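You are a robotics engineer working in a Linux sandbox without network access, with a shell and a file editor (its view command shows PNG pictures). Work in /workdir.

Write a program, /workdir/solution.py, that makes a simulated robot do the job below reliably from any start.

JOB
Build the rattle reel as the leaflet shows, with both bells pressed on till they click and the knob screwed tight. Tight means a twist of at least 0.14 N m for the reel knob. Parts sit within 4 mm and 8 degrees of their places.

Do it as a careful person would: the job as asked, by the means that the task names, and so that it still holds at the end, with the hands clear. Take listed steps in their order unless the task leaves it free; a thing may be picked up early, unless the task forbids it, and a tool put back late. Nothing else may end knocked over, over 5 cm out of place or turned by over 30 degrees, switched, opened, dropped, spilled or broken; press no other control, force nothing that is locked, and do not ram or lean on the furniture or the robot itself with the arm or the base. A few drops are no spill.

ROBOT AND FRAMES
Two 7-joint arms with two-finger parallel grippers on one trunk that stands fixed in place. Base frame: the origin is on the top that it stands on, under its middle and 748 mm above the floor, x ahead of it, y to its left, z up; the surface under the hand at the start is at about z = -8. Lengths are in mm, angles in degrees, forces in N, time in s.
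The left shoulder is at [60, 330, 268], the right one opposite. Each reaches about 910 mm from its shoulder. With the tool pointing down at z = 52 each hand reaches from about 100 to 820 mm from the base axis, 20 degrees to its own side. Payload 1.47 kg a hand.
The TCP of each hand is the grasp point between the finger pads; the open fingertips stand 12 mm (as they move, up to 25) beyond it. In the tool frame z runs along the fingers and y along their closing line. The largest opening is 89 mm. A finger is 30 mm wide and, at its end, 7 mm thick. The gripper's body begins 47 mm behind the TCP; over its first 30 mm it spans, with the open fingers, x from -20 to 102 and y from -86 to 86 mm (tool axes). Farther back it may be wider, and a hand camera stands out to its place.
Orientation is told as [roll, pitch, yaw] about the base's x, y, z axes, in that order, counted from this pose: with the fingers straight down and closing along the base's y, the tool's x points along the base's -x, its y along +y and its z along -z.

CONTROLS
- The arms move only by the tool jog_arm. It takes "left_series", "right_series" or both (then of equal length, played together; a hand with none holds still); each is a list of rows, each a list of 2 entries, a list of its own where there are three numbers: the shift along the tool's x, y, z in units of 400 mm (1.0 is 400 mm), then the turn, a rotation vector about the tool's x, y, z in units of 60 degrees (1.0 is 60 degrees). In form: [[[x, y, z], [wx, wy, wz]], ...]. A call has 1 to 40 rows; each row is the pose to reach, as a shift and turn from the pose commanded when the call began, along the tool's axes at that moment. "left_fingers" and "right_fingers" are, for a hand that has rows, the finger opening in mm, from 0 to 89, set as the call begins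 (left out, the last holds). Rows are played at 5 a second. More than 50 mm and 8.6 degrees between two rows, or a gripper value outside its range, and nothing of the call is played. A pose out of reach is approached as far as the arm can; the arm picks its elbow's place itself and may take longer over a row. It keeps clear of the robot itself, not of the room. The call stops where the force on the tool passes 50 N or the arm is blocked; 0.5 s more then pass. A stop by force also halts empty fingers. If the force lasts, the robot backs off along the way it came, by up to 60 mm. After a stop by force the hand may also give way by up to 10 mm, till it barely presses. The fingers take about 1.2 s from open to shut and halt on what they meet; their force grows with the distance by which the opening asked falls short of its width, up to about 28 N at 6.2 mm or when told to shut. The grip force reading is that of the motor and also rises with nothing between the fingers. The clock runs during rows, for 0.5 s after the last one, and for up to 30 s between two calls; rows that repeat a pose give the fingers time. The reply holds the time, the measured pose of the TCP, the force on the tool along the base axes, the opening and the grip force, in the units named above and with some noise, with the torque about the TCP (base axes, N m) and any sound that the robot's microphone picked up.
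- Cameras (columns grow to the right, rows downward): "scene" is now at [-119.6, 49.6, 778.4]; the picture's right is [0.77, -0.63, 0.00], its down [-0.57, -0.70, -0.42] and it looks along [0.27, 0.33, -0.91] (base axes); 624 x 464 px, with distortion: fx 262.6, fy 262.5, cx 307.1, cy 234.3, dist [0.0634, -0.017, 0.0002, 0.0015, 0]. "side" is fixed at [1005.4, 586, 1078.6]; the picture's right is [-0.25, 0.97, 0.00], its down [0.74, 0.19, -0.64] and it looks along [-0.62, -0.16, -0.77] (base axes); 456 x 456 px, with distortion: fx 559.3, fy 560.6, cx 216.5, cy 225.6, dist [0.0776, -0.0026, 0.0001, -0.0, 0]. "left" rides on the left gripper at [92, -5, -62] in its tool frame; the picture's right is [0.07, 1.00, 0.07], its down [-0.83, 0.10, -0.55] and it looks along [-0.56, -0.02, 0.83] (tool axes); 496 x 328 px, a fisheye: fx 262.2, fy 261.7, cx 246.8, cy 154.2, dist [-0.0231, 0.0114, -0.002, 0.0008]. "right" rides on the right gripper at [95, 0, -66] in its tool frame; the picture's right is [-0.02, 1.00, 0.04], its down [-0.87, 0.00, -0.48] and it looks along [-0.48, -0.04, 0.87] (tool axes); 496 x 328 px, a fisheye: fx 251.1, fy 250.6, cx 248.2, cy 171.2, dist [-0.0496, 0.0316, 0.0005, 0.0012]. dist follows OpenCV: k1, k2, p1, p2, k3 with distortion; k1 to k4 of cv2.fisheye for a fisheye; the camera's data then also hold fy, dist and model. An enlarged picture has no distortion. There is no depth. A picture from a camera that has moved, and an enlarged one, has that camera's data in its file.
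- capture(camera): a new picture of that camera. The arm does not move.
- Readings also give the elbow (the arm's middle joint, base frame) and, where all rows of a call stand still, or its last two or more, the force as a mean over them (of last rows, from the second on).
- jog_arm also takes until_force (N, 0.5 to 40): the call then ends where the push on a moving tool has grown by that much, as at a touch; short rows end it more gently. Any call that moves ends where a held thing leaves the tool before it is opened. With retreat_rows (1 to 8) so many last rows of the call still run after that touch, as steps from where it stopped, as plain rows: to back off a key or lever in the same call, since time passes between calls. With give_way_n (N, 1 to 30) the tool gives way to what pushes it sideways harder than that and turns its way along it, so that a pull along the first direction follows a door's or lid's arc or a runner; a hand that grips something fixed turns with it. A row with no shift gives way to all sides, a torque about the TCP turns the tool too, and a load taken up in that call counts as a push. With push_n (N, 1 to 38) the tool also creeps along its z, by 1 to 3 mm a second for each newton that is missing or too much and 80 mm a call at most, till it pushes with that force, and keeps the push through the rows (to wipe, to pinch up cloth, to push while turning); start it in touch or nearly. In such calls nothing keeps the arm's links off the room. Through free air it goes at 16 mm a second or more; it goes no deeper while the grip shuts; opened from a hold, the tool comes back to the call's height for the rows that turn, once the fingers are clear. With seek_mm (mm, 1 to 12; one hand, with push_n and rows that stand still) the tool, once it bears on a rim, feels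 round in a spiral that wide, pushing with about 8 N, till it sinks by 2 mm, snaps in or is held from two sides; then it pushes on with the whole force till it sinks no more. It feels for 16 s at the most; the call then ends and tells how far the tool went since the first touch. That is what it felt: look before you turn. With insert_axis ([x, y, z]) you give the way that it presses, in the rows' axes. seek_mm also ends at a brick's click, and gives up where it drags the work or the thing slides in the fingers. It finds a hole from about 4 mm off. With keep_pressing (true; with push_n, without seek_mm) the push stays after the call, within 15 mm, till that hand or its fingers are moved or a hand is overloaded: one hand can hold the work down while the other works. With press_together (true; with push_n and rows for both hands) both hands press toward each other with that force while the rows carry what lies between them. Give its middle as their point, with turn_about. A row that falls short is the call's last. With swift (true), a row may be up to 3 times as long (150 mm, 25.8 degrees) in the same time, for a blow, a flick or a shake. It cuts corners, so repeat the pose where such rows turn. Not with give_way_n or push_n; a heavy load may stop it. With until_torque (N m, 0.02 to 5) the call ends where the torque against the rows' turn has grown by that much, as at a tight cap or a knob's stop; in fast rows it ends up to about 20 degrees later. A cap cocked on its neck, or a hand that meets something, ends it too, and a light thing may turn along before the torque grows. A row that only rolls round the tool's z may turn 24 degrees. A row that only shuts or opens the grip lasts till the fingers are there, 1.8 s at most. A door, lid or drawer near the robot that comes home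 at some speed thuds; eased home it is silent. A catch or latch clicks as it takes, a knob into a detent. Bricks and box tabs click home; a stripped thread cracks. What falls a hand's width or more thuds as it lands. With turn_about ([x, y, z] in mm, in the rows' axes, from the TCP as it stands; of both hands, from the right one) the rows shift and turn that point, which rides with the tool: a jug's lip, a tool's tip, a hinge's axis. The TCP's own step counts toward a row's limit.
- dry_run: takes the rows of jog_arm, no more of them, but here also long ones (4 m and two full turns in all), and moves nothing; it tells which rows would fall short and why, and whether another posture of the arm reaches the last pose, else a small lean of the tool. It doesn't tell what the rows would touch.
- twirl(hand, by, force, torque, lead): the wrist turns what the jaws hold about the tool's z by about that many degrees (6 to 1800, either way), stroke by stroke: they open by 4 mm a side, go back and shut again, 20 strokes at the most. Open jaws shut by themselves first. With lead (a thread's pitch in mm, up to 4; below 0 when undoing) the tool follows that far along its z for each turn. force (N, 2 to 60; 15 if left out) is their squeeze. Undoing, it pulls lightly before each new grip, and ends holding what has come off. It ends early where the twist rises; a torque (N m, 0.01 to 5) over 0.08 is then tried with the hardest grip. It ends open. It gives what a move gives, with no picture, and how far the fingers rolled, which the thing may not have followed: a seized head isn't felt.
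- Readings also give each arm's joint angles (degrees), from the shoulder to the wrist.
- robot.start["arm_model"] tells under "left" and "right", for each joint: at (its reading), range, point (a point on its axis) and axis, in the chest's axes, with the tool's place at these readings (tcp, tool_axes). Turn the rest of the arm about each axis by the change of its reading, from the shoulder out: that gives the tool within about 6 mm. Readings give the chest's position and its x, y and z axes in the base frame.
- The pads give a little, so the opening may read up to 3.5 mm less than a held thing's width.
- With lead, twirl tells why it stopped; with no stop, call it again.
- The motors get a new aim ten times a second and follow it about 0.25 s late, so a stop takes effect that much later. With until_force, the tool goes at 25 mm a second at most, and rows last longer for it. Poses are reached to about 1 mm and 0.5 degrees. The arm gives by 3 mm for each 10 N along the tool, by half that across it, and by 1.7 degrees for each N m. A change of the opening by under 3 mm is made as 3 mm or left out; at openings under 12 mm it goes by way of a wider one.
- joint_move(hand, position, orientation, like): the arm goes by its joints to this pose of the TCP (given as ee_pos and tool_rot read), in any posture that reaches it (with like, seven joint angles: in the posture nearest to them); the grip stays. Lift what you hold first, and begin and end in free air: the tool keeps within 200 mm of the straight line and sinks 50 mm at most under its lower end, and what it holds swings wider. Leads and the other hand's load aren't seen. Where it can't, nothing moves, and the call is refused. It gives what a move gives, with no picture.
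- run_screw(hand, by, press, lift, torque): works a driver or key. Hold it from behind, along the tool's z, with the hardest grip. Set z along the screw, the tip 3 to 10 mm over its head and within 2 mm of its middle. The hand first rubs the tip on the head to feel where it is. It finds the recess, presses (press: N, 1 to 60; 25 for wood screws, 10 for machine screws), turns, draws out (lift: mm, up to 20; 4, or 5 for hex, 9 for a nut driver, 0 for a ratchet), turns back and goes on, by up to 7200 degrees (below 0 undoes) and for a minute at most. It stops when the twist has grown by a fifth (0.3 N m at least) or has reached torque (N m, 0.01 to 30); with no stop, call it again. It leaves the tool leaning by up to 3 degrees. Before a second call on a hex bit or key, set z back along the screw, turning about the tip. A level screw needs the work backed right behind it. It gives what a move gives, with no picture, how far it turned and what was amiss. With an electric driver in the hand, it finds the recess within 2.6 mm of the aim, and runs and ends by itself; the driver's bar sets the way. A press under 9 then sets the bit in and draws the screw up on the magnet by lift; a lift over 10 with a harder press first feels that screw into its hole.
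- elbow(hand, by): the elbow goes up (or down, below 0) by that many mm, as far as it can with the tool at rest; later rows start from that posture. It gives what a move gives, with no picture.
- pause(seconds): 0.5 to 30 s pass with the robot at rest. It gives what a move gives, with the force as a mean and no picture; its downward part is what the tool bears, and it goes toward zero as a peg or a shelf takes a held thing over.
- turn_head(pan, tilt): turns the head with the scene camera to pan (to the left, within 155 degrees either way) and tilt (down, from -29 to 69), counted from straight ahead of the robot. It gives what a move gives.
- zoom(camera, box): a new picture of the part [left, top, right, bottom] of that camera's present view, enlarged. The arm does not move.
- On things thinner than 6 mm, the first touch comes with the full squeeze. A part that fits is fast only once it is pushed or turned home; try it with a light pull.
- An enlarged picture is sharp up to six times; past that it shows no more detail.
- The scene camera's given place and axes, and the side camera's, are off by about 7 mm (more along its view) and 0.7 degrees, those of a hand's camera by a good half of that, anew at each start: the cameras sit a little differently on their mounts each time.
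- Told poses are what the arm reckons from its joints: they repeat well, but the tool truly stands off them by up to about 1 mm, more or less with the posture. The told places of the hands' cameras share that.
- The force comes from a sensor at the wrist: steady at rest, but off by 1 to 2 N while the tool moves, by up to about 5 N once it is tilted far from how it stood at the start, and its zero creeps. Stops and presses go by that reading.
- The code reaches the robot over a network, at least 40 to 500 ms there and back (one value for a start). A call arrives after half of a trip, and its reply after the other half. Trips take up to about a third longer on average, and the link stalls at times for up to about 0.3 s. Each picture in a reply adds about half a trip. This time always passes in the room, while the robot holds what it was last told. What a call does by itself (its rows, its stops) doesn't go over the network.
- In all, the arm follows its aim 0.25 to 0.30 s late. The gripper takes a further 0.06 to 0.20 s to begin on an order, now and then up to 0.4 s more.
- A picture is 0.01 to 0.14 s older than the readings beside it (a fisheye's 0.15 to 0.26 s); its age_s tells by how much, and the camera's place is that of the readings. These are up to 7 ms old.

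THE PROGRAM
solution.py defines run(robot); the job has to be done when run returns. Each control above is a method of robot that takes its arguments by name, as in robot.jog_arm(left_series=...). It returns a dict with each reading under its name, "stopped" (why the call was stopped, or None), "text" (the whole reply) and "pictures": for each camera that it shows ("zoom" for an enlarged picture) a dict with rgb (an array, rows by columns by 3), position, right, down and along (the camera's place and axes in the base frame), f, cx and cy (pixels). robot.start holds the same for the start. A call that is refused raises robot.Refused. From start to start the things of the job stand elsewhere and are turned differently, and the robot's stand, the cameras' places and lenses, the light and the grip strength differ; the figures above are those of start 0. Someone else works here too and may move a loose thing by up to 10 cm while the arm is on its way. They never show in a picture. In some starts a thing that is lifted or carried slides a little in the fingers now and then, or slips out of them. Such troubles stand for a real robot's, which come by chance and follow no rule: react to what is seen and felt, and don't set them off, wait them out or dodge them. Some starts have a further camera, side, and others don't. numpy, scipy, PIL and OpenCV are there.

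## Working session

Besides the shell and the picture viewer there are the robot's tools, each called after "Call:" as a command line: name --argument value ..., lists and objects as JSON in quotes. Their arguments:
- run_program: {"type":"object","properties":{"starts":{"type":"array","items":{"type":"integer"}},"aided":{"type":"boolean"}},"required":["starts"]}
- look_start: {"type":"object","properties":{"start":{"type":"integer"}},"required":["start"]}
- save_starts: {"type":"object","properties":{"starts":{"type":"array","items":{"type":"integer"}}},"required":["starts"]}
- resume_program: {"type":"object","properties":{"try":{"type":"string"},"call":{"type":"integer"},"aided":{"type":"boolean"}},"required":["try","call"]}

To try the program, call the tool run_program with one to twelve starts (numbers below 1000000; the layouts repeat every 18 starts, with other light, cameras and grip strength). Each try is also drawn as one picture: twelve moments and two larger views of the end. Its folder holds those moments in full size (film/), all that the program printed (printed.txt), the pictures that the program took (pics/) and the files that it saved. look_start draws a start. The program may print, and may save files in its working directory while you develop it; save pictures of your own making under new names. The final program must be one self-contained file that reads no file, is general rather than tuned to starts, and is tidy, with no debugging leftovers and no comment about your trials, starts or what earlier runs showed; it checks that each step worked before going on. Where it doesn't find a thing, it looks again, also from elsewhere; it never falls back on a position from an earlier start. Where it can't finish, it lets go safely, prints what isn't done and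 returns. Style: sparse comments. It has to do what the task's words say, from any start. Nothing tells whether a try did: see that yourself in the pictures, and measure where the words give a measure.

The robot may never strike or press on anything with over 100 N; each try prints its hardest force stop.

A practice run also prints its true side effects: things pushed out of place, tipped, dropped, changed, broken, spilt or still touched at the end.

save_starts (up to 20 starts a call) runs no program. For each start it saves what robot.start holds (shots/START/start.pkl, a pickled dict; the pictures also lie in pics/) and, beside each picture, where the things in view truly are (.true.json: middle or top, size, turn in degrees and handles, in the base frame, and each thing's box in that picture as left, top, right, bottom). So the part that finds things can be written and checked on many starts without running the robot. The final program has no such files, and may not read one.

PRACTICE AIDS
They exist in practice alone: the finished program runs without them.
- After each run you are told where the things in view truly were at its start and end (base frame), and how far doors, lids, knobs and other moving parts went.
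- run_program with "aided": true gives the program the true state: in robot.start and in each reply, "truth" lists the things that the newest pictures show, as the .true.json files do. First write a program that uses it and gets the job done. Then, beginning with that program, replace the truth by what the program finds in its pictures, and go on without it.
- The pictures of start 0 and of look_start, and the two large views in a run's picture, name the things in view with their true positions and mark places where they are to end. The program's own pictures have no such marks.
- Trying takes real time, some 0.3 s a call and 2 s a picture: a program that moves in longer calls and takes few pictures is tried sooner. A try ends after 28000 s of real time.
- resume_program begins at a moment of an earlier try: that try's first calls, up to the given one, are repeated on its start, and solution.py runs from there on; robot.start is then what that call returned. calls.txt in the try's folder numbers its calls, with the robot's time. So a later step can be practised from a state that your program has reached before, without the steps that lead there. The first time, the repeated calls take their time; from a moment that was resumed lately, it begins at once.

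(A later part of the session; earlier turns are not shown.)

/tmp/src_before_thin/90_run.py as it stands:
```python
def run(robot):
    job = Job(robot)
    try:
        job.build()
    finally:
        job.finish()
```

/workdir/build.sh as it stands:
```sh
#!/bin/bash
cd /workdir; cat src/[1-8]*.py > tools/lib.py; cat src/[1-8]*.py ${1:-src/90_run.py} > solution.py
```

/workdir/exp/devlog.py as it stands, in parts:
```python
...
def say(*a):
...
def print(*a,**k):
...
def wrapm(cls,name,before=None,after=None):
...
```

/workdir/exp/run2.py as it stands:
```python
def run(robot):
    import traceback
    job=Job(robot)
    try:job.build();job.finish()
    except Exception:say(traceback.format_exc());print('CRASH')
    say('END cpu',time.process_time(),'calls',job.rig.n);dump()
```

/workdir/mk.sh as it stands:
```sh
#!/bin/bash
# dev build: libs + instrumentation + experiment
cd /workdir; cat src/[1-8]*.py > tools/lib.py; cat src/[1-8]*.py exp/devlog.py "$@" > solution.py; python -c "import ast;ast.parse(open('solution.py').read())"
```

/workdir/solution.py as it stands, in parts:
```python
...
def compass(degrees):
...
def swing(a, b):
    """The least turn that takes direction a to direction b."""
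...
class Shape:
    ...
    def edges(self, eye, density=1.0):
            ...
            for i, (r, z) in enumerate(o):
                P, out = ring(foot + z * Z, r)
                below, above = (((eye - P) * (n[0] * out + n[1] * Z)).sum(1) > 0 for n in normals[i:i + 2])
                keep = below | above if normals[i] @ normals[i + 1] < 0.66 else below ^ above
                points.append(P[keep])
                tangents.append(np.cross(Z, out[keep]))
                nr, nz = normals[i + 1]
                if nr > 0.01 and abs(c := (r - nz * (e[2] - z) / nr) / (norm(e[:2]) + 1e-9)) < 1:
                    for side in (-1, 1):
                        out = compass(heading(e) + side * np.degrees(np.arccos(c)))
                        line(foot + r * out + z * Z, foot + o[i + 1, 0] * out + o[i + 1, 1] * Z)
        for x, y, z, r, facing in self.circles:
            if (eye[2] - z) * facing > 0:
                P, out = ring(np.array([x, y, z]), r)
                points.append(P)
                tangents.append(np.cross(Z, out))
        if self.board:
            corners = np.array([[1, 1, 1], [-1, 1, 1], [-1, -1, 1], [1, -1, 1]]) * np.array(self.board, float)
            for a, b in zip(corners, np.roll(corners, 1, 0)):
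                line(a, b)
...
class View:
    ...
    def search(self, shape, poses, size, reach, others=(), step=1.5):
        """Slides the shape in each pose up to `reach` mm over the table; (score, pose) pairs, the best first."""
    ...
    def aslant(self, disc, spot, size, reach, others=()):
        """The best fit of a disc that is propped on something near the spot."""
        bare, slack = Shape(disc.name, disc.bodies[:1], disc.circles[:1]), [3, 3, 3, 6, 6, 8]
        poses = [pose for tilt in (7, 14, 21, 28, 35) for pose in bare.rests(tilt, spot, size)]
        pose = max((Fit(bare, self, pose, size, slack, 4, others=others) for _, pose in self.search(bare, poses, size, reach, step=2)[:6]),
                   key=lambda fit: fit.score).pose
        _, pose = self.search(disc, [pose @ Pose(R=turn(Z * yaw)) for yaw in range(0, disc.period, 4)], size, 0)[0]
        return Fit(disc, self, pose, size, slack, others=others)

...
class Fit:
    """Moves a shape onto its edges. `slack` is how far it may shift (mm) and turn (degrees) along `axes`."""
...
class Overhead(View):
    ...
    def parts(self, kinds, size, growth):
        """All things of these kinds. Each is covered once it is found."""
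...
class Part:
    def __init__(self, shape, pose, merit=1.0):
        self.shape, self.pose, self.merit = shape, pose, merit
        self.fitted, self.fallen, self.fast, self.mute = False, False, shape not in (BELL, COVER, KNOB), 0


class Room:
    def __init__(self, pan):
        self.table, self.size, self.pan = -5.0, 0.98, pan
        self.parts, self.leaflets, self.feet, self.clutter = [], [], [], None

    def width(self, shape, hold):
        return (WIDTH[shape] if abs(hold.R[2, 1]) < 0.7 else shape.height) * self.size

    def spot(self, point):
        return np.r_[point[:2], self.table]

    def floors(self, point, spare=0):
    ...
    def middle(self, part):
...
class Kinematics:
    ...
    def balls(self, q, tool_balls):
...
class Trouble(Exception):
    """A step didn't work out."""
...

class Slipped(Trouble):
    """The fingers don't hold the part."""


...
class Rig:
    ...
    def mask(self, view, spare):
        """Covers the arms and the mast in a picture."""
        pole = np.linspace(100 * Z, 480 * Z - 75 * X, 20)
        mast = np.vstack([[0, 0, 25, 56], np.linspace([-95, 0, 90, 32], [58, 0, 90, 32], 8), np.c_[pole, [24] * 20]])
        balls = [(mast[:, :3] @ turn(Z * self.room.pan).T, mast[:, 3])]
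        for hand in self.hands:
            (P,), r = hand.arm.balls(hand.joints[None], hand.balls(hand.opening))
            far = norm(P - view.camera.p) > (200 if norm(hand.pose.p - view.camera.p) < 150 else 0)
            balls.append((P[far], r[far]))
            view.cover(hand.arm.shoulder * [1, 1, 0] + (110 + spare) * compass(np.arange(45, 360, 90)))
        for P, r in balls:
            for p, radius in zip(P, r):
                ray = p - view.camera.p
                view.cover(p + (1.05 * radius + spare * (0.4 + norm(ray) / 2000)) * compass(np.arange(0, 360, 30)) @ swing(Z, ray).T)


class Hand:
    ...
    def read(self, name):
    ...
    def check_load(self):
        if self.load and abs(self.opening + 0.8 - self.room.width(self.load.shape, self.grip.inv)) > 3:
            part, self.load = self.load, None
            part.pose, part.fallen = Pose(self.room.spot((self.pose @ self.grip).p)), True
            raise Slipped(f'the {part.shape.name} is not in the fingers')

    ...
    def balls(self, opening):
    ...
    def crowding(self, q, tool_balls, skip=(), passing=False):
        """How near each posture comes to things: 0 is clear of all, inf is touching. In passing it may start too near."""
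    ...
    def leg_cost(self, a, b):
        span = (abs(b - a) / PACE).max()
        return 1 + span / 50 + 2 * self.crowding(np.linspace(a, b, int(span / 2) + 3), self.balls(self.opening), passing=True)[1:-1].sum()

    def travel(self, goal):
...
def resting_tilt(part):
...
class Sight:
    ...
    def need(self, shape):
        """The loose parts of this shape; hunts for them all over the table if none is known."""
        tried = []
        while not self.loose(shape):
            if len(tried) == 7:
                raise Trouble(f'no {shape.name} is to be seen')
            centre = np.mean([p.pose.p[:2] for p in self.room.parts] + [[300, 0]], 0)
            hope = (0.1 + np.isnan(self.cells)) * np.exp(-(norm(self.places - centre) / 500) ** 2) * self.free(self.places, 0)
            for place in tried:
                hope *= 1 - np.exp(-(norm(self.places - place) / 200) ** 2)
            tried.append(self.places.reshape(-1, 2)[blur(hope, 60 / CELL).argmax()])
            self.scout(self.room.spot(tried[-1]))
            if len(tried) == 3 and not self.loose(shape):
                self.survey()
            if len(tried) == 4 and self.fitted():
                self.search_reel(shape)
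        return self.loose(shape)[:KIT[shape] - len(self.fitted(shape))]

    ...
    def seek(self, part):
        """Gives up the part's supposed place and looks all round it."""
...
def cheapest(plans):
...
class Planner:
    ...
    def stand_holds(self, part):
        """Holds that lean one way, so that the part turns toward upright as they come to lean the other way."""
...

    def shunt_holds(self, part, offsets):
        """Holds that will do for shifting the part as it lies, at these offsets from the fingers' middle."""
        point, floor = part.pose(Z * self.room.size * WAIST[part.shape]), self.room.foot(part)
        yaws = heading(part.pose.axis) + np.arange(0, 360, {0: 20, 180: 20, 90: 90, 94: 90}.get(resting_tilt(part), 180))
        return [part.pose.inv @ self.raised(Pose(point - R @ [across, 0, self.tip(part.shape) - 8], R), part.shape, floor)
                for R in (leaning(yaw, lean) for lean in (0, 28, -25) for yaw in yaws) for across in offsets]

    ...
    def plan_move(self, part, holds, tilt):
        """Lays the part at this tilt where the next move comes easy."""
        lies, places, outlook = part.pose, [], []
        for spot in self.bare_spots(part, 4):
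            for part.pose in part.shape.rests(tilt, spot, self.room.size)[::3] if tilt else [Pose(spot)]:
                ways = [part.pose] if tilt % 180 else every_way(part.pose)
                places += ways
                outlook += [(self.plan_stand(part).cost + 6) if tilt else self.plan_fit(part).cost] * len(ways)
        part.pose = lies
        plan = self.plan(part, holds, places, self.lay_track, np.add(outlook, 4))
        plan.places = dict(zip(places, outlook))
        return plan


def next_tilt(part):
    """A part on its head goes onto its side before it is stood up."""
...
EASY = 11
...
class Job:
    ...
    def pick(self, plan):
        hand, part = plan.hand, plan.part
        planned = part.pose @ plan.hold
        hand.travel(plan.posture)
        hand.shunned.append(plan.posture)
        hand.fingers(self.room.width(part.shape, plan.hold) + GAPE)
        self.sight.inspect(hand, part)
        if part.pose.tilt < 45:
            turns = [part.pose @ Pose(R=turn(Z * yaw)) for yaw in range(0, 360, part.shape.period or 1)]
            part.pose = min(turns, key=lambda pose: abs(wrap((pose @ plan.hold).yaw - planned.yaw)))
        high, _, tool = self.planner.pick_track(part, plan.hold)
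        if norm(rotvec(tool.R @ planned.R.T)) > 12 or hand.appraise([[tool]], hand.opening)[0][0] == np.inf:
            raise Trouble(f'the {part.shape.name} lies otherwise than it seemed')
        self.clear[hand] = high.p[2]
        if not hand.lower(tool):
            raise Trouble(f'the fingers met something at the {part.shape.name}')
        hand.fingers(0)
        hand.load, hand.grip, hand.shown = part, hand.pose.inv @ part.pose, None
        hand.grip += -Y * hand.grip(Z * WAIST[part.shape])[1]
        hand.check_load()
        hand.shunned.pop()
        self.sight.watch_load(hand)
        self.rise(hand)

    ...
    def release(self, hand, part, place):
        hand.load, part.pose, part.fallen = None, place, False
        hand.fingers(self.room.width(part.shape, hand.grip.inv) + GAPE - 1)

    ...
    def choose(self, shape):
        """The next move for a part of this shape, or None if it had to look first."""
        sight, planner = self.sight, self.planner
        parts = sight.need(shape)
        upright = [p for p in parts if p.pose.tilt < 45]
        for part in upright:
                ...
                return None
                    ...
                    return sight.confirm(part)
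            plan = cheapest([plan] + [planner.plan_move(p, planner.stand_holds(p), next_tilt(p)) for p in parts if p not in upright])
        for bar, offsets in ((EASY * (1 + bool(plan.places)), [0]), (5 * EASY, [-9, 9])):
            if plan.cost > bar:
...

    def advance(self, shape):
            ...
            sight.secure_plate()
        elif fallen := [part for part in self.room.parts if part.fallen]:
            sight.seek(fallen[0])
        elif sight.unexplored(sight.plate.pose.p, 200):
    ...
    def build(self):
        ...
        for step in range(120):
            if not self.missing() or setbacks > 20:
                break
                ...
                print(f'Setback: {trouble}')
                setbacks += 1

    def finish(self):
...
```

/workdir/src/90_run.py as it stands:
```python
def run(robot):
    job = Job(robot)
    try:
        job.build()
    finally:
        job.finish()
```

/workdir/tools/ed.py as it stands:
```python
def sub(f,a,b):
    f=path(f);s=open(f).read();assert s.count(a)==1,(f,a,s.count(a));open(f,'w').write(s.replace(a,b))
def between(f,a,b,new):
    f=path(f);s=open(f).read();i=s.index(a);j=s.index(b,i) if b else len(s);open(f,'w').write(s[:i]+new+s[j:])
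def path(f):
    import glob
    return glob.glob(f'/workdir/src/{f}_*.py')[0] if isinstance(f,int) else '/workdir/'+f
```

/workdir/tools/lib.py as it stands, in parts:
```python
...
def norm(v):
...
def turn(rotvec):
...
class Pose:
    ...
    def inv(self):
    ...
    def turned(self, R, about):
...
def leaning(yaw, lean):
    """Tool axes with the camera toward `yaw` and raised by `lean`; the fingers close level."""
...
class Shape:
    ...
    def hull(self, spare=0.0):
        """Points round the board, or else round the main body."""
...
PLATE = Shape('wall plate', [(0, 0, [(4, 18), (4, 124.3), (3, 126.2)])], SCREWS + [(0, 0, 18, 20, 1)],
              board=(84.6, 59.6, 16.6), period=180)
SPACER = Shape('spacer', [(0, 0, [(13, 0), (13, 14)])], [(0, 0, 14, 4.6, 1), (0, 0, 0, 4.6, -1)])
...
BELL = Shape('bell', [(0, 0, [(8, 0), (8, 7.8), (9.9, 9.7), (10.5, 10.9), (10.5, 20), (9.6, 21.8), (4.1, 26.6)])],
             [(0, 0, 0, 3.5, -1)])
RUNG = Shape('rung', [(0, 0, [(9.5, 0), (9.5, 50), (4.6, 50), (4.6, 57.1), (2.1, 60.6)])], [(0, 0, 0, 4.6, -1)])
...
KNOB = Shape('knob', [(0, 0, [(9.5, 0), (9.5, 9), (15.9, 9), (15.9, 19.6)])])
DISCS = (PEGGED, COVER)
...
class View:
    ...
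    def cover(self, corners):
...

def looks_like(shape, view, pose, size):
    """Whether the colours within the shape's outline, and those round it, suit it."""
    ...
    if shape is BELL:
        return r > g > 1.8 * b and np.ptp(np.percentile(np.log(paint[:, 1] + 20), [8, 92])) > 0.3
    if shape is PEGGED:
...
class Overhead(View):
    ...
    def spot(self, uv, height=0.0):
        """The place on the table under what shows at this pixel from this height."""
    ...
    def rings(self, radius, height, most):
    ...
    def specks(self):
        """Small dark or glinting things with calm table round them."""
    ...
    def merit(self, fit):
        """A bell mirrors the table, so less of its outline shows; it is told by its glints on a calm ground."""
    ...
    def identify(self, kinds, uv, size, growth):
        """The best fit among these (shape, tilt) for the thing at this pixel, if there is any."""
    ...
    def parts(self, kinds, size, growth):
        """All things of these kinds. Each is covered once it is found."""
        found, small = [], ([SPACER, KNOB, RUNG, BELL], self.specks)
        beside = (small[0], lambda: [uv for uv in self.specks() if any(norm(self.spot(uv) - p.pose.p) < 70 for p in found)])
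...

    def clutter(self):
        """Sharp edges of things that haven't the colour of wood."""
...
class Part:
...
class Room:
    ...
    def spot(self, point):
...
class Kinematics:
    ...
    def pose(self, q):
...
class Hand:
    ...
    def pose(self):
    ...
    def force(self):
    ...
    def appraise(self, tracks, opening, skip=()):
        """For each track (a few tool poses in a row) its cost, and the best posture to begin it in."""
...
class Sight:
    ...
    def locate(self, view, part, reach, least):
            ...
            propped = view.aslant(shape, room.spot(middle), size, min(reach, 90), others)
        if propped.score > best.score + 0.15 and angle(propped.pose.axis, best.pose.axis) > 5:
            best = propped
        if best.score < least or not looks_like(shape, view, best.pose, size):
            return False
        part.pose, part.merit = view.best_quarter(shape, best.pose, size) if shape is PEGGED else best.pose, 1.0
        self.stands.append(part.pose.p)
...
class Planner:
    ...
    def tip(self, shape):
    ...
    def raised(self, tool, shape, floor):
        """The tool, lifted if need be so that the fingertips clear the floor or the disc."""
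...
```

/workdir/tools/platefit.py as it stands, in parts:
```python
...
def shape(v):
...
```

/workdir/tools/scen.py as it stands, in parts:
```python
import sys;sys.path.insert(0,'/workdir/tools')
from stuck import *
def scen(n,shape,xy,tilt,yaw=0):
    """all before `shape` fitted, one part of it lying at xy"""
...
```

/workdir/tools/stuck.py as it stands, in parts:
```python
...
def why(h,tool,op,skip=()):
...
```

```bash
cd /workdir && cat > /tmp/e.py <<'E'
import sys;sys.path.insert(0,'/workdir/tools')
from ed import *
sub(40,'''def looks_like(shape, view, pose, size):''','''def looks_like(shape, view, pose, size, glint=0.3):''')
sub(40,"[8, 92])) > 0.3","[8, 92])) > glint")
between(40,'''        found, small = [],''','''    def clutter''','''        found, small = [], (SPACER, KNOB, RUNG, BELL)

        def nearest(point):
            return min((norm((point - p.pose(p.shape.middle))[:2]) for p in found), default=np.inf)

        for shapes, clues in (([PLATE], lambda: self.rings(20 * size, 17, 6)), (DISCS, lambda: self.rings(53.5 * size, 10, 6)),
                              (small, self.specks), (small, lambda: [uv for uv in self.specks() if nearest(self.spot(uv)) < 70])):
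            wanted = [kind for kind in kinds if kind[0] in shapes]
            for uv in clues() if wanted else ():
                fit = self.open[uv[1], uv[0]] and self.identify(wanted, uv, size, growth)
                if fit and self.merit(fit) > 0.52 and nearest(fit.pose(fit.shape.middle)) > 18:
                    found.append(Part(fit.shape, fit.pose, min(self.merit(fit), 0.9)))
                    self.cover(fit.pose(np.vstack([fit.shape.hull(4), Z * (fit.shape.height + 8)]) * fit.size))
        return found

''')
sub(70,"if propped.score > best.score + 0.15 and","if propped.score > max(best.score + 0.15, 0.52) and")
sub(70,'''not looks_like(shape, view, best.pose, size):
            return False
''','''not looks_like(shape, view, best.pose, size, 0.3 * (best.score < 0.6)):
            return False
        if shape is SPACER and best.pose.axis @ part.pose.axis < -0.5:
            best.pose = best.pose.turned(turn(180 * Z), best.pose(shape.middle * size))
''')
E
python /tmp/e.py && ./build.sh && cat > /tmp/t9.py <<'E'
import sys;sys.path.insert(0,'/workdir/tools')
from scen import *
for n,xy,yaw in((2,(698,-336),-47),(3,(151,290),141),(4,(193,309),-96)):
    job,p=scen(n,BELL,xy,94 if n<4 else 138,yaw);pl=job.planner;room=job.room
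    print(n,[l.inv(p.pose.p).round() for l in room.leaflets])
    for h in job.rig.hands:
      ok=[]
      for lean in(0,28,-25,45,-42,60):
        for y in range(0,360,90):
          for across in(0,9,-9):
            R=leaning(yaw+y,lean);t=pl.raised(Pose(p.pose(Z*13)-R@[across,0,pl.tip(BELL)-8],R),BELL,room.table)
            c=h.appraise([[t+75*Z,t+35*Z,t]],30 if y%180==0 else 35)[0][0]
            if c<np.inf:ok.append((lean,y,across,round(c)))
            if across==0 and lean in(0,45) and h.side=='right':print(lean,y,why(h,t,30)[0],why(h,t+75*Z,30)[0],end=' | ')
      print(h.side,ok)
E
python /tmp/t9.py
```

```text
2 [array([195., 145.,  12.])]
left []
0 0 leaf@25:-72 leaf@141:-68 | 0 90 leaf@126:-76 leaf@139:-67 | 0 180 leaf@25:-71 leaf@78:-68 | 0 270 leaf@63:-76 leaf@76:-67 | 45 0 leaf@139:-106 leaf@139:-73 | 45 90 leaf@126:-46 leaf@109:-43 | 45 180 IK IK | 45 270 IK IK | right []
3 [array([-211., -344.,   11.])]
left []
0 0 feet@109:-10 self/other | 0 90 feet@54:-11 self/other | 0 180 feet@27:-10 self/other | 0 270 feet@90:-11 self/other | 45 0 feet@104:-6 0.0+0.3 | 45 90 IK IK | 45 180 IK IK | 45 270 feet@91:-11 self/other | right []
4 [array([-363., -209.,   22.])]
left [(28, 270, 0, 6), (28, 270, 9, 5), (28, 270, -9, 7), (-25, 90, 0, 2), (-25, 90, 9, 3), (-25, 90, -9, 2), (45, 0, 0, 7), (45, 0, 9, 6), (45, 0, -9, 8), (45, 180, 0, 6), (45, 180, 9, 6), (45, 180, -9, 7), (-42, 0, 0, 4), (-42, 0, 9, 5), (-42, 0, -9, 3), (-42, 90, 0, 4), (-42, 90, 9, 3), (-42, 90, -9, 3), (-42, 180, 0, 6), (-42, 180, 9, 7), (-42, 180, -9, 5), (60, 180, 0, 10), (60, 180, 9, 9)]
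0 0 IK IK | 0 90 bell@36:-1 self/other | 0 180 self/other self/other | 0 270 bell@99:-1 self/other | 45 0 IK IK | 45 90 bell@31:-1 self/other | 45 180 3.5+0.1 0.0+0.4 | 45 270 bell@94:-1 0.0+0.1 | right [(0, 0, -9, 9), (0, 90, -9, 6), (0, 180, 9, 5), (28, 180, 0, 3), (28, 180, 9, 3), (28, 180, -9, 4), (28, 270, 0, 2), (28, 270, 9, 1), (28, 270, -9, 2), (-25, 0, 0, 4), (-25, 0, 9, 5), (-25, 0, -9, 3), (-25, 90, 0, 1), (-25, 90, 9, 1), (-25, 90, -9, 1), (45, 180, 0, 4), (45, 180, 9, 4), (45, 180, -9, 3), (45, 270, 0, 3), (45, 270, 9, 2), (45, 270, -9, 2), (-42, 0, 0, 3), (-42, 0, 9, 4), (-42, 0, -9, 3), (-42, 90, 0, 4), (-42, 90, 9, 4), (-42, 90, -9, 3), (60, 180, 0, 12), (60, 180, 9, 11), (60, 180, -9, 12), (60, 270, 0, 10), (60, 270, -9, 7)]
```

```bash
cd /workdir && cat > /tmp/e.py <<'E'
import sys;sys.path.insert(0,'/workdir/tools')
from ed import *
sub(80,'''    def shunt_holds(self, part, offsets):
        """Holds that will do for shifting the part as it lies, at these offsets from the fingers' middle."""''','''    def shunt_holds(self, part, leans, offsets):
        """Holds that will do for shifting the part as it lies, at these offsets from the fingers' middle."""''')
sub(80,"for lean in (0, 28, -25) for yaw in yaws)","for lean in leans for yaw in yaws)")
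between(80,'''        for bar, offsets in''','''        return plan

    def advance''','''        for bar, *ways in ((EASY * (1 + bool(plan.places)), (0, 28, -25), [0]), (4 * EASY, (0, 25, -22, 48, -42), (-9, 9))):
            if plan.cost > bar:
                plan = cheapest([plan] + [planner.plan_move(p, planner.shunt_holds(p, *ways), resting_tilt(p)) for p in parts])
        if plan.cost == np.inf:
            parts[0].astray = True
            raise Stuck(f'no hand gets at the {shape.name}')
''')
sub(80,"the fingers met something at the {part.shape.name}","the hand stopped short of the {part.shape.name}")
sub(80,'''        elif fallen := [part for part in self.room.parts if part.fallen]:
            sight.seek(fallen[0])''','''        elif astray := [part for part in self.room.parts if part.astray]:
            sight.seek(astray[0])''')
sub(80,"part.fallen = None","part.astray = None")
sub(60,"part.fallen = Pose","part.astray = Pose")
sub(45,"self.fallen,","self.astray,")
sub(80,"                setbacks += 1\n","                setbacks += 4 if isinstance(trouble, Stuck) else 1\n")
sub(80,"setbacks > 20","setbacks > 24")
sub(70,"raise Trouble(f'no {shape.name} is to be seen')","raise Stuck(f'no {shape.name} is to be seen')")
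sub(60,'''class Slipped(''','''class Stuck(Trouble):
    """All known ways have been tried."""


class Slipped(''')
E
python /tmp/e.py && ./build.sh && grep -n "fallen" solution.py; time python tools/det.py '(0,)' | cut -c1-220 | tail -22
```

```text
1177:        """Looks from all sides for a part that has fallen on the reel, on the plate or right beside it."""
0 0 14s ok ru70 ru81 ru77 kn78 ru81 be73 be81 | FALSE  | MISS 
1 0 13s ok wa71 pe77 co79 ru74 ru75 sp78 kn79 ru77 ru73 be81 be88 | FALSE  | MISS 
3 0 14s ok wa83 pe80 co75 ru75 ru82 ru77 ru72 kn77 be68 sp71 be75 | FALSE  | MISS 
4 0 18s ok wa75 pe75 co78 ru72 ru76 ru77 kn74 ru73 sp69 be66 | FALSE  | MISS be
5 0 14s ok wa83 co87 pe79 sp87 ru78 ru84 ru75 ru82 kn75 be74 be74 | FALSE  | MISS 
6 0 15s ok wa81 pe66 co77 ru73 ru74 sp76 ru71 kn78 ru80 be76 be80 | FALSE  | MISS 
7 0 12s ok wa86 co83 pe81 sp83 kn81 ru75 ru78 ru79 ru81 be78 be76 | FALSE  | MISS 
8 0 15s ok wa81 co82 pe65 sp82 ru72 ru71 ru72 kn82 ru76 be83 be78 | FALSE be53 | MISS 
9 0 13s ok wa83 ru76 ru75 sp81 kn79 ru76 ru78 be71 be69 | FALSE  | MISS 
11 0 12s ok wa76 co74 ru77 ru81 ru77 be74 | FALSE  | MISS 
12 0 13s ok wa74 pe81 co77 sp83 ru70 ru72 kn75 ru74 ru75 be69 be63 | FALSE  | MISS 
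13 0 14s ok wa78 co83 pe83 ru82 ru76 kn81 ru81 sp75 ru82 be81 | FALSE be74=be | MISS be
15 0 16s ok wa74 co79 pe79 sp80 ru72 ru73 ru78 kn81 ru82 be81 be90 | FALSE be_53 be54 | MISS 
16 0 15s ok wa82 pe79 co80 sp84 ru73 ru73 ru71 ru74 kn81 be82 be83 | FALSE  | MISS 
17 0 18s ok wa79 co79 pe77 sp82 kn79 ru69 ru70 ru68 ru72 be76 be80 | FALSE  | MISS 
real	3m43.885s
user	3m43.303s
sys	0m0.706s
```

```bash
cd /workdir; python - <<'E'
import ast,re,collections
s=open('solution.py').read();t=ast.parse(s)
names=collections.Counter(re.findall(r'[A-Za-z_]\w*',s))
for n in ast.walk(t):
    if isinstance(n,(ast.FunctionDef,ast.ClassDef)) and names[n.name]<2 and not n.name.startswith('__'):print('unused',n.name)
    if isinstance(n,ast.Name) and isinstance(n.ctx,ast.Store) and names[n.id]<2:print('var',n.id)
    if isinstance(n,ast.FunctionDef):
        used={x.id for x in ast.walk(n) if isinstance(x,ast.Name) and isinstance(x.ctx,ast.Load)}
        for a in n.args.args:
            if a.arg not in used:print('arg',n.name,a.arg)
        for x in ast.walk(n):
            if isinstance(x,ast.Name) and isinstance(x.ctx,ast.Store) and x.id not in used and x.id!='_':print('local',n.name,x.id)
st={x.attr for x in ast.walk(t) if isinstance(x,ast.Attribute) and isinstance(x.ctx,ast.Store)}
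ld={x.attr for x in ast.walk(t) if isinstance(x,ast.Attribute) and isinstance(x.ctx,ast.Load)}
print(st-ld, len(s), s.count('\n'), [ (i+1,len(l)) for i,l in enumerate(s.split('\n')) if len(l)>132])
E
```

```text
unused run
arg pick_track self
arg withdraw self
arg slide self
arg roll self
arg follow self
set() 97138 1932 [(327, 139), (790, 133), (959, 138), (1035, 141), (1855, 133)]
```

```bash
cd /workdir && cat > /tmp/e.py <<'E'
import sys;sys.path.insert(0,'/workdir/tools')
from ed import *
sub(30,'''        pose = max((Fit(bare, self, pose, size, slack, 4, others=others) for _, pose in self.search(bare, poses, size, reach, step=2)[:6]),
                   key=lambda fit: fit.score).pose
''','''        tries = self.search(bare, poses, size, reach, step=2)[:6]
        pose = max((Fit(bare, self, at, size, slack, 4, others=others) for _, at in tries), key=lambda fit: fit.score).pose
''')
sub(60,'''                view.cover(p + (1.05 * radius + spare * (0.4 + norm(ray) / 2000)) * compass(np.arange(0, 360, 30)) @ swing(Z, ray).T)
''','''                rim = compass(np.arange(0, 360, 30)) @ swing(Z, ray).T
                view.cover(p + (1.05 * radius + spare * (0.4 + norm(ray) / 2000)) * rim)
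''')
sub(60,'''        return 1 + span / 50 + 2 * self.crowding(np.linspace(a, b, int(span / 2) + 3), self.balls(self.opening), passing=True)[1:-1].sum()
''','''        near = self.crowding(np.linspace(a, b, int(span / 2) + 3), self.balls(self.opening), passing=True)
        return 1 + span / 50 + 2 * near[1:-1].sum()
''')
sub(60,'''        for side in (-1, 1):
            view.cover(tool([(x, side * (y + out), z) for x in (-16 - spare, 16 + spare) for out, z in
                             ((-spare, tip + spare), (8 + spare, tip + spare), (14 + spare, tip - 10), (30, tip - 60), (-spare, tip - 60))]))
''','''        finger = (-spare, spare), (8 + spare, spare), (14 + spare, -10), (30, -60), (-spare, -60)
        for side in (-1, 1):
            view.cover(tool([(x, side * (y + out), tip + z) for x in (-16 - spare, 16 + spare) for out, z in finger]))
''')
sub(80,'''                plan = cheapest([plan] + [planner.plan_move(p, planner.shunt_holds(p, *ways), resting_tilt(p)) for p in parts])
''','''                shunts = [planner.plan_move(p, planner.shunt_holds(p, *ways), resting_tilt(p)) for p in parts]
                plan = cheapest([plan] + shunts)
''')
sub(80,'''        for bar, *ways in ((EASY * (1 + bool(plan.places)), (0, 28, -25), [0]), (4 * EASY, (0, 25, -22, 48, -42), (-9, 9))):
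            if plan.cost > bar:
''','''        for bar, *ways in ((2 if plan.places else 1, (0, 28, -25), [0]), (4, (0, 25, -22, 48, -42), (-9, 9))):
            if plan.cost > bar * EASY:
''')
sub(80,'''            plan = cheapest([plan] + [planner.plan_move(p, planner.stand_holds(p), next_tilt(p)) for p in parts if p not in upright])
''','''            stands = [planner.plan_move(p, planner.stand_holds(p), next_tilt(p)) for p in parts if p not in upright]
            plan = cheapest([plan] + stands)
''')
sub(45,'''class Room:
''','''class Room:
    """The table's height and the kit's size are first guesses until the plate has been measured."""

''')
E
python /tmp/e.py && ./build.sh && python tools/fake.py '[1,14]' | cut -c1-200 && cp solution.py /tmp/final_v1.py
```

```text
1 0 30s OK calr6 spR38:4 peR38:3 call6 be~L-30:16 beL0:4 +beL be~L-25:19 be~L50:11 beL0:4 +beL ruL0:2 ruL0:2 ruL0:3 ruL0:3 coR0:3 knR0:1 +knR
14 0 34s OK calr6 spR38:6 peR38:3 call6 be~L-30:18 beL0:4 +beL be~L0:18 be~L-42:12 beL0:4 +beL ruL0:2 ruL0:3 ruL0:3 ruR0:4 coR0:2 knR0:1 +knR
```

Call:
run_program --starts '[216,217,218,219,220,221,222,223]'

```text
start 216: the program ran to its end; ended at 929 s after 527 calls; force stops 0; side effects: none; picture: runs/023_start216/film.png
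truly, at the start (base frame, mm): reel wall plate middle [259.0, 419.0, 54.0], turned -178.0 degrees; axle spacer middle [378.0, 450.0, -1.0], turned 127.0 degrees; pegged disc middle [363.0, 659.0, 7.0], turned -179.0 degrees; reel rung middle [453.0, 270.0, 22.0], turned 128.0 degrees; reel rung middle [248.0, 205.0, 22.0], turned -108.0 degrees; reel rung middle [151.0, 99.0, 22.0], turned 101.0 degrees; reel rung middle [385.0, 173.0, 22.0], turned 15.0 degrees; cover disc middle [89.0, 562.0, 5.0], turned -13.0 degrees; sleigh bell middle [424.0, 106.0, 2.0], turned 6.0 degrees; sleigh bell middle [38.0, 103.0, 2.0], turned 34.0 degrees; reel knob middle [404.0, 266.0, 2.0], turned 28.0 degrees; decoy back middle [410.0, -79.0, 16.0], turned -95.0 degrees; decoy wing middle [329.0, -107.0, 4.0], turned -91.0 degrees; label feeder middle [107.0, 1007.0, 27.0], turned -86.0 degrees; decoy wing middle [225.0, -50.0, 4.0], turned -136.0 degrees; reel leaflet middle [585.0, 377.0, 128.0], turned -85.0 degrees
truly, at the end (base frame, mm): reel wall plate middle [291.0, 442.0, 54.0], turned -175.0 degrees; axle spacer middle [291.0, 442.0, 17.0], turned 102.0 degrees; pegged disc middle [291.0, 442.0, 38.0], turned -173.0 degrees; reel rung middle [330.0, 447.0, 62.0], turned 152.0 degrees; reel rung middle [253.0, 437.0, 62.0], turned -85.0 degrees; reel rung middle [296.0, 403.0, 62.0], turned 153.0 degrees; reel rung middle [287.0, 481.0, 62.0], turned -9.0 degrees; cover disc middle [291.0, 442.0, 94.0], turned -83.0 degrees; sleigh bell middle [271.0, 416.0, 46.0], turned 6.0 degrees; sleigh bell middle [311.0, 468.0, 46.0], turned -169.0 degrees; reel knob middle [291.0, 442.0, 118.0], turned 151.0 degrees
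The reel is built: both bells clicked and the knob is tight.

start 217: the program ran to its end; ended at 1062 s after 575 calls; force stops 0; side effects: none; picture: runs/023_start217/film.png
truly, at the start (base frame, mm): reel wall plate middle [324.0, -1.0, 52.0], turned -101.0 degrees; axle spacer middle [195.0, -151.0, -3.0], turned 117.0 degrees; pegged disc middle [358.0, 270.0, 5.0], turned -174.0 degrees; reel rung middle [345.0, -171.0, 20.0], turned 73.0 degrees; reel rung middle [219.0, 85.0, 20.0], turned -35.0 degrees; reel rung middle [382.0, -112.0, 20.0], turned 34.0 degrees; reel rung middle [204.0, -248.0, 20.0], turned -15.0 degrees; cover disc middle [222.0, 203.0, 3.0], turned 86.0 degrees; sleigh bell middle [129.0, 29.0, 0.0], turned -133.0 degrees; sleigh bell middle [150.0, -88.0, 0.0], turned -127.0 degrees; reel knob middle [351.0, 168.0, 0.0], turned 53.0 degrees; reel leaflet middle [605.0, -82.0, 131.0], turned -88.0 degrees; decoy wing middle [315.0, -453.0, 3.0], turned -83.0 degrees
truly, at the end (base frame, mm): reel wall plate middle [328.0, -5.0, 52.0], turned -95.0 degrees; axle spacer middle [327.0, -5.0, 15.0], turned 143.0 degrees; pegged disc middle [329.0, -5.0, 36.0], turned 84.0 degrees; reel rung middle [368.0, -9.0, 60.0], turned 53.0 degrees; reel rung middle [325.0, -44.0, 60.0], turned -132.0 degrees; reel rung middle [291.0, -2.0, 61.0], turned 43.0 degrees; reel rung middle [332.0, 33.0, 60.0], turned 117.0 degrees; cover disc middle [329.0, -5.0, 92.0], turned -6.0 degrees; sleigh bell middle [349.0, -30.0, 44.0], turned -2.0 degrees; sleigh bell middle [308.0, 19.0, 44.0], turned -4.0 degrees; reel knob middle [328.0, -5.0, 116.0], turned 89.0 degrees
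Setback: the bell is not home yet
Setback: the bell is not home yet
The reel is built: both bells clicked and the knob is tight.

start 218: the program ran to its end; ended at 980 s after 540 calls; force stops 0; side effects: none; picture: runs/023_start218/film.png
truly, at the start (base frame, mm): reel wall plate middle [276.0, -40.0, 58.0], turned -94.0 degrees; axle spacer middle [183.0, 120.0, 3.0], turned -139.0 degrees; pegged disc middle [407.0, 141.0, 11.0], turned -38.0 degrees; reel rung middle [310.0, -320.0, 26.0], turned 119.0 degrees; reel rung middle [139.0, -50.0, 26.0], turned 1.0 degrees; reel rung middle [474.0, -63.0, 26.0], turned 3.0 degrees; reel rung middle [419.0, -91.0, 26.0], turned 100.0 degrees; cover disc middle [227.0, 214.0, 9.0], turned -74.0 degrees; sleigh bell middle [453.0, -288.0, 6.0], turned 141.0 degrees; sleigh bell middle [293.0, -174.0, 6.0], turned -44.0 degrees; reel knob middle [432.0, 35.0, 6.0], turned -133.0 degrees; reel leaflet middle [624.0, -135.0, 119.0], turned -87.0 degrees; decoy wing middle [325.0, -520.0, 7.0], turned -127.0 degrees; decoy wing middle [239.0, -502.0, 7.0], turned -116.0 degrees; decoy back middle [461.0, -547.0, 19.0], turned -132.0 degrees
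truly, at the end (base frame, mm): reel wall plate middle [326.0, -23.0, 58.0], turned -90.0 degrees; axle spacer middle [326.0, -24.0, 20.0], turned -126.0 degrees; pegged disc middle [326.0, -24.0, 42.0], turned -91.0 degrees; reel rung middle [326.0, -63.0, 67.0], turned 56.0 degrees; reel rung middle [327.0, 16.0, 67.0], turned 30.0 degrees; reel rung middle [366.0, -25.0, 67.0], turned 55.0 degrees; reel rung middle [287.0, -23.0, 67.0], turned -113.0 degrees; cover disc middle [326.0, -24.0, 99.0], turned -90.0 degrees; sleigh bell middle [304.0, 0.0, 50.0], turned 57.0 degrees; sleigh bell middle [349.0, -47.0, 50.0], turned 60.0 degrees; reel knob middle [326.0, -23.0, 123.0], turned -27.0 degrees
Setback: the plate is not where it was
The reel is built: both bells clicked and the knob is tight.

start 219: the program ran to its end; ended at 995 s after 567 calls; force stops 0; side effects: none; picture: runs/023_start219/film.png
truly, at the start (base frame, mm): reel wall plate middle [267.0, 55.0, 54.0], turned -24.0 degrees; axle spacer middle [88.0, -51.0, 0.0], turned -63.0 degrees; pegged disc middle [282.0, 227.0, 8.0], turned -73.0 degrees; reel rung middle [107.0, -230.0, 23.0], turned 66.0 degrees; reel rung middle [440.0, -214.0, 23.0], turned 9.0 degrees; reel rung middle [350.0, -91.0, 23.0], turned -138.0 degrees; reel rung middle [224.0, -95.0, 23.0], turned -53.0 degrees; cover disc middle [440.0, 393.0, 6.0], turned -68.0 degrees; sleigh bell middle [457.0, 85.0, 3.0], turned -16.0 degrees; sleigh bell middle [156.0, 285.0, 3.0], turned -38.0 degrees; reel knob middle [62.0, -150.0, 3.0], turned -23.0 degrees; reel leaflet middle [594.0, 63.0, 121.0], turned -91.0 degrees; decoy back middle [377.0, -348.0, 14.0], turned -109.0 degrees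; decoy wing middle [258.0, -358.0, 6.0], turned -126.0 degrees; decoy wing middle [197.0, -329.0, 6.0], turned -122.0 degrees
truly, at the end (base frame, mm): reel wall plate middle [171.0, 39.0, 54.0], turned -20.0 degrees; axle spacer middle [171.0, 40.0, 17.0], turned -14.0 degrees; pegged disc middle [171.0, 40.0, 39.0], turned -21.0 degrees; reel rung middle [135.0, 53.0, 63.0], turned -3.0 degrees; reel rung middle [207.0, 26.0, 63.0], turned 76.0 degrees; reel rung middle [185.0, 76.0, 63.0], turned -74.0 degrees; reel rung middle [157.0, 4.0, 63.0], turned -44.0 degrees; cover disc middle [171.0, 40.0, 95.0], turned 159.0 degrees; sleigh bell middle [142.0, 27.0, 47.0], turned 35.0 degrees; sleigh bell middle [200.0, 53.0, 47.0], turned 33.0 degrees; reel knob middle [171.0, 39.0, 118.0], turned 96.0 degrees
Setback: the plate is not where it was
Setback: the pegged disc lies otherwise than it seemed
The reel is built: both bells clicked and the knob is tight.

start 220: the program ran to its end; ended at 1076 s after 565 calls; force stops 0; side effects: none; picture: runs/023_start220/film.png
truly, at the start (base frame, mm): reel wall plate middle [246.0, -28.0, 61.0], turned -89.0 degrees; axle spacer middle [4.0, 83.0, 6.0], turned -22.0 degrees; pegged disc middle [152.0, 196.0, 14.0], turned -89.0 degrees; reel rung middle [337.0, -77.0, 29.0], turned 70.0 degrees; reel rung middle [331.0, -122.0, 29.0], turned -54.0 degrees; reel rung middle [346.0, -204.0, 29.0], turned 151.0 degrees; reel rung middle [231.0, -218.0, 29.0], turned 143.0 degrees; cover disc middle [333.0, 330.0, 12.0], turned 67.0 degrees; sleigh bell middle [194.0, -308.0, 9.0], turned -89.0 degrees; sleigh bell middle [141.0, -197.0, 9.0], turned 109.0 degrees; reel knob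 middle [71.0, -72.0, 9.0], turned 163.0 degrees; decoy back middle [371.0, -522.0, 21.0], turned -84.0 degrees; reel leaflet middle [528.0, -23.0, 137.0], turned -86.0 degrees; decoy wing middle [277.0, -443.0, 11.0], turned -80.0 degrees; decoy leaflet middle [570.0, -701.0, 137.0], turned -86.0 degrees; decoy wing middle [178.0, -426.0, 11.0], turned -90.0 degrees
truly, at the end (base frame, mm): reel wall plate middle [245.0, -29.0, 61.0], turned -86.0 degrees; axle spacer middle [246.0, -28.0, 23.0], turned -105.0 degrees; pegged disc middle [246.0, -28.0, 45.0], turned -82.0 degrees; reel rung middle [252.0, -67.0, 70.0], turned 150.0 degrees; reel rung middle [285.0, -22.0, 70.0], turned -77.0 degrees; reel rung middle [241.0, 11.0, 70.0], turned 154.0 degrees; reel rung middle [206.0, -33.0, 70.0], turned -90.0 degrees; cover disc middle [246.0, -28.0, 103.0], turned -83.0 degrees; sleigh bell middle [272.0, -48.0, 54.0], turned 107.0 degrees; sleigh bell middle [220.0, -8.0, 54.0], turned -109.0 degrees; reel knob middle [245.0, -29.0, 127.0], turned -60.0 degrees
Setback: the bell is not where it seemed to be
Setback: the bell is not where it seemed to be
The reel is built: both bells clicked and the knob is tight.

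start 221: the program ran to its end; ended at 1051 s after 595 calls; force stops 0; side effects: none; picture: runs/023_start221/film.png
truly, at the start (base frame, mm): reel wall plate middle [258.0, 57.0, 61.0], turned -93.0 degrees; axle spacer middle [448.0, -202.0, 5.0], turned -95.0 degrees; pegged disc middle [301.0, 373.0, 13.0], turned -60.0 degrees; reel rung middle [423.0, -34.0, 28.0], turned -79.0 degrees; reel rung middle [63.0, -176.0, 28.0], turned 126.0 degrees; reel rung middle [251.0, -94.0, 28.0], turned 0.0 degrees; reel rung middle [353.0, 68.0, 28.0], turned 129.0 degrees; cover disc middle [36.0, 146.0, 11.0], turned 127.0 degrees; sleigh bell middle [311.0, 225.0, 8.0], turned -107.0 degrees; sleigh bell middle [393.0, -97.0, 8.0], turned 116.0 degrees; reel knob middle [154.0, 42.0, 8.0], turned 3.0 degrees; reel leaflet middle [574.0, 96.0, 128.0], turned -91.0 degrees
truly, at the end (base frame, mm): reel wall plate middle [254.0, 50.0, 61.0], turned -95.0 degrees; axle spacer middle [254.0, 50.0, 23.0], turned -75.0 degrees; pegged disc middle [253.0, 50.0, 45.0], turned -94.0 degrees; reel rung middle [251.0, 11.0, 70.0], turned 25.0 degrees; reel rung middle [256.0, 90.0, 70.0], turned -51.0 degrees; reel rung middle [293.0, 48.0, 70.0], turned -19.0 degrees; reel rung middle [214.0, 53.0, 70.0], turned 156.0 degrees; cover disc middle [253.0, 51.0, 102.0], turned -4.0 degrees; sleigh bell middle [232.0, 75.0, 53.0], turned 22.0 degrees; sleigh bell middle [275.0, 26.0, 53.0], turned 3.0 degrees; reel knob middle [254.0, 50.0, 127.0], turned 31.0 degrees
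Setback: the bell is not in the fingers
The reel is built: both bells clicked and the knob is tight.

start 222: the program ran to its end; ended at 1154 s after 569 calls; force stops 0; side effects: none; picture: runs/023_start222/film.png
truly, at the start (base frame, mm): reel wall plate middle [255.0, -117.0, 58.0], turned 177.0 degrees; axle spacer middle [247.0, -201.0, 5.0], turned -23.0 degrees; pegged disc middle [415.0, 45.0, 13.0], turned 42.0 degrees; reel rung middle [416.0, -48.0, 27.0], turned -98.0 degrees; reel rung middle [113.0, -78.0, 27.0], turned 8.0 degrees; reel rung middle [369.0, -126.0, 27.0], turned -95.0 degrees; reel rung middle [465.0, -63.0, 27.0], turned 11.0 degrees; cover disc middle [493.0, 236.0, 11.0], turned -153.0 degrees; sleigh bell middle [306.0, -2.0, 8.0], turned 149.0 degrees; sleigh bell middle [425.0, -100.0, 8.0], turned -52.0 degrees; reel knob middle [81.0, -175.0, 8.0], turned 162.0 degrees; decoy wing middle [336.0, -446.0, 11.0], turned -136.0 degrees; reel leaflet middle [603.0, -118.0, 128.0], turned -98.0 degrees; decoy wing middle [186.0, -477.0, 11.0], turned -95.0 degrees
truly, at the end (base frame, mm): reel wall plate middle [249.0, -89.0, 58.0], turned -179.0 degrees; axle spacer middle [249.0, -89.0, 22.0], turned -15.0 degrees; pegged disc middle [250.0, -89.0, 42.0], turned 0.0 degrees; reel rung middle [250.0, -53.0, 66.0], turned -112.0 degrees; reel rung middle [287.0, -90.0, 66.0], turned 145.0 degrees; reel rung middle [250.0, -127.0, 66.0], turned -50.0 degrees; reel rung middle [212.0, -90.0, 66.0], turned 28.0 degrees; cover disc middle [250.0, -90.0, 97.0], turned 89.0 degrees; sleigh bell middle [271.0, -67.0, 50.0], turned -24.0 degrees; sleigh bell middle [228.0, -111.0, 50.0], turned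 -29.0 degrees; reel knob middle [249.0, -89.0, 119.0], turned -81.0 degrees
Setback: the plate is not where it was
Setback: the pegged disc is not where it seemed to be
Setback: the rung is not where it seemed to be
The reel is built: both bells clicked and the knob is tight.

start 223: the program ran to its end; ended at 937 s after 507 calls; force stops 0; side effects: none; picture: runs/023_start223/film.png
truly, at the start (base frame, mm): reel wall plate middle [263.0, -63.0, 51.0], turned -75.0 degrees; axle spacer middle [396.0, -135.0, -1.0], turned 33.0 degrees; pegged disc middle [121.0, 204.0, 6.0], turned -82.0 degrees; reel rung middle [103.0, 99.0, 20.0], turned 44.0 degrees; reel rung middle [324.0, -201.0, 20.0], turned 21.0 degrees; reel rung middle [460.0, 81.0, 20.0], turned -41.0 degrees; reel rung middle [218.0, -273.0, 20.0], turned 143.0 degrees; cover disc middle [316.0, 325.0, 4.0], turned -92.0 degrees; sleigh bell middle [443.0, -79.0, 2.0], turned 96.0 degrees; sleigh bell middle [391.0, 213.0, 2.0], turned -147.0 degrees; reel knob middle [372.0, 67.0, 2.0], turned 149.0 degrees; decoy back middle [371.0, -461.0, 14.0], turned -114.0 degrees; decoy wing middle [279.0, -458.0, 4.0], turned -90.0 degrees; reel leaflet middle [598.0, -37.0, 127.0], turned -93.0 degrees; decoy wing middle [170.0, -483.0, 4.0], turned -88.0 degrees
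truly, at the end (base frame, mm): reel wall plate middle [269.0, -68.0, 51.0], turned -73.0 degrees; axle spacer middle [268.0, -68.0, 15.0], turned 60.0 degrees; pegged disc middle [269.0, -68.0, 36.0], turned -75.0 degrees; reel rung middle [233.0, -78.0, 60.0], turned -29.0 degrees; reel rung middle [305.0, -59.0, 60.0], turned -19.0 degrees; reel rung middle [259.0, -32.0, 60.0], turned -26.0 degrees; reel rung middle [279.0, -105.0, 60.0], turned -175.0 degrees; cover disc middle [268.0, -68.0, 90.0], turned -165.0 degrees; sleigh bell middle [242.0, -53.0, 44.0], turned 162.0 degrees; sleigh bell middle [296.0, -84.0, 44.0], turned 96.0 degrees; reel knob middle [269.0, -68.0, 113.0], turned 130.0 degrees
Setback: the bell is not in the fingers
The reel is built: both bells clicked and the knob is tight.
```

```bash
cd /workdir; ls runs/023_start217 runs/023_start217/pics | head -20; sed -n 1,6p runs/023_start217/calls.txt | cut -c1-300; grep -c snap runs/023_*/calls.txt
```

```text
runs/023_start217:
calls.txt
film
film.png
pics
printed.txt
solution.py

runs/023_start217/pics:
000_left.json
000_left.png
000_right.json
000_right.png
000_scene.json
000_scene.png
000_side.json
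000_side.png
009_zoom.json
009_zoom.png
010_zoom.json
1 2.3 s jog_arm
2 4.6 s jog_arm
3 7.6 s joint_move
4 10.7 s joint_move
5 13.7 s joint_move
6 16.9 s joint_move
runs/023_start216/calls.txt:0
runs/023_start217/calls.txt:0
runs/023_start218/calls.txt:0
runs/023_start219/calls.txt:0
runs/023_start220/calls.txt:0
runs/023_start221/calls.txt:0
runs/023_start222/calls.txt:0
runs/023_start223/calls.txt:0
```

```bash
cd /workdir && python - <<'E'
import sys;sys.path.insert(0,'/workdir/tools')
from ed import *
s=open('exp/devlog.py').read()
s+='''def _bear(h,r,f,spot):
    if f>40:say('   bear',(h.pose.p-spot).round(1),h.force.round(1))
wrapm(Hand,'bear',after=_bear)
'''
open('exp/devlog.py','w').write(s)
E
./mk.sh exp/run2.py
```

```text
(no output)
```

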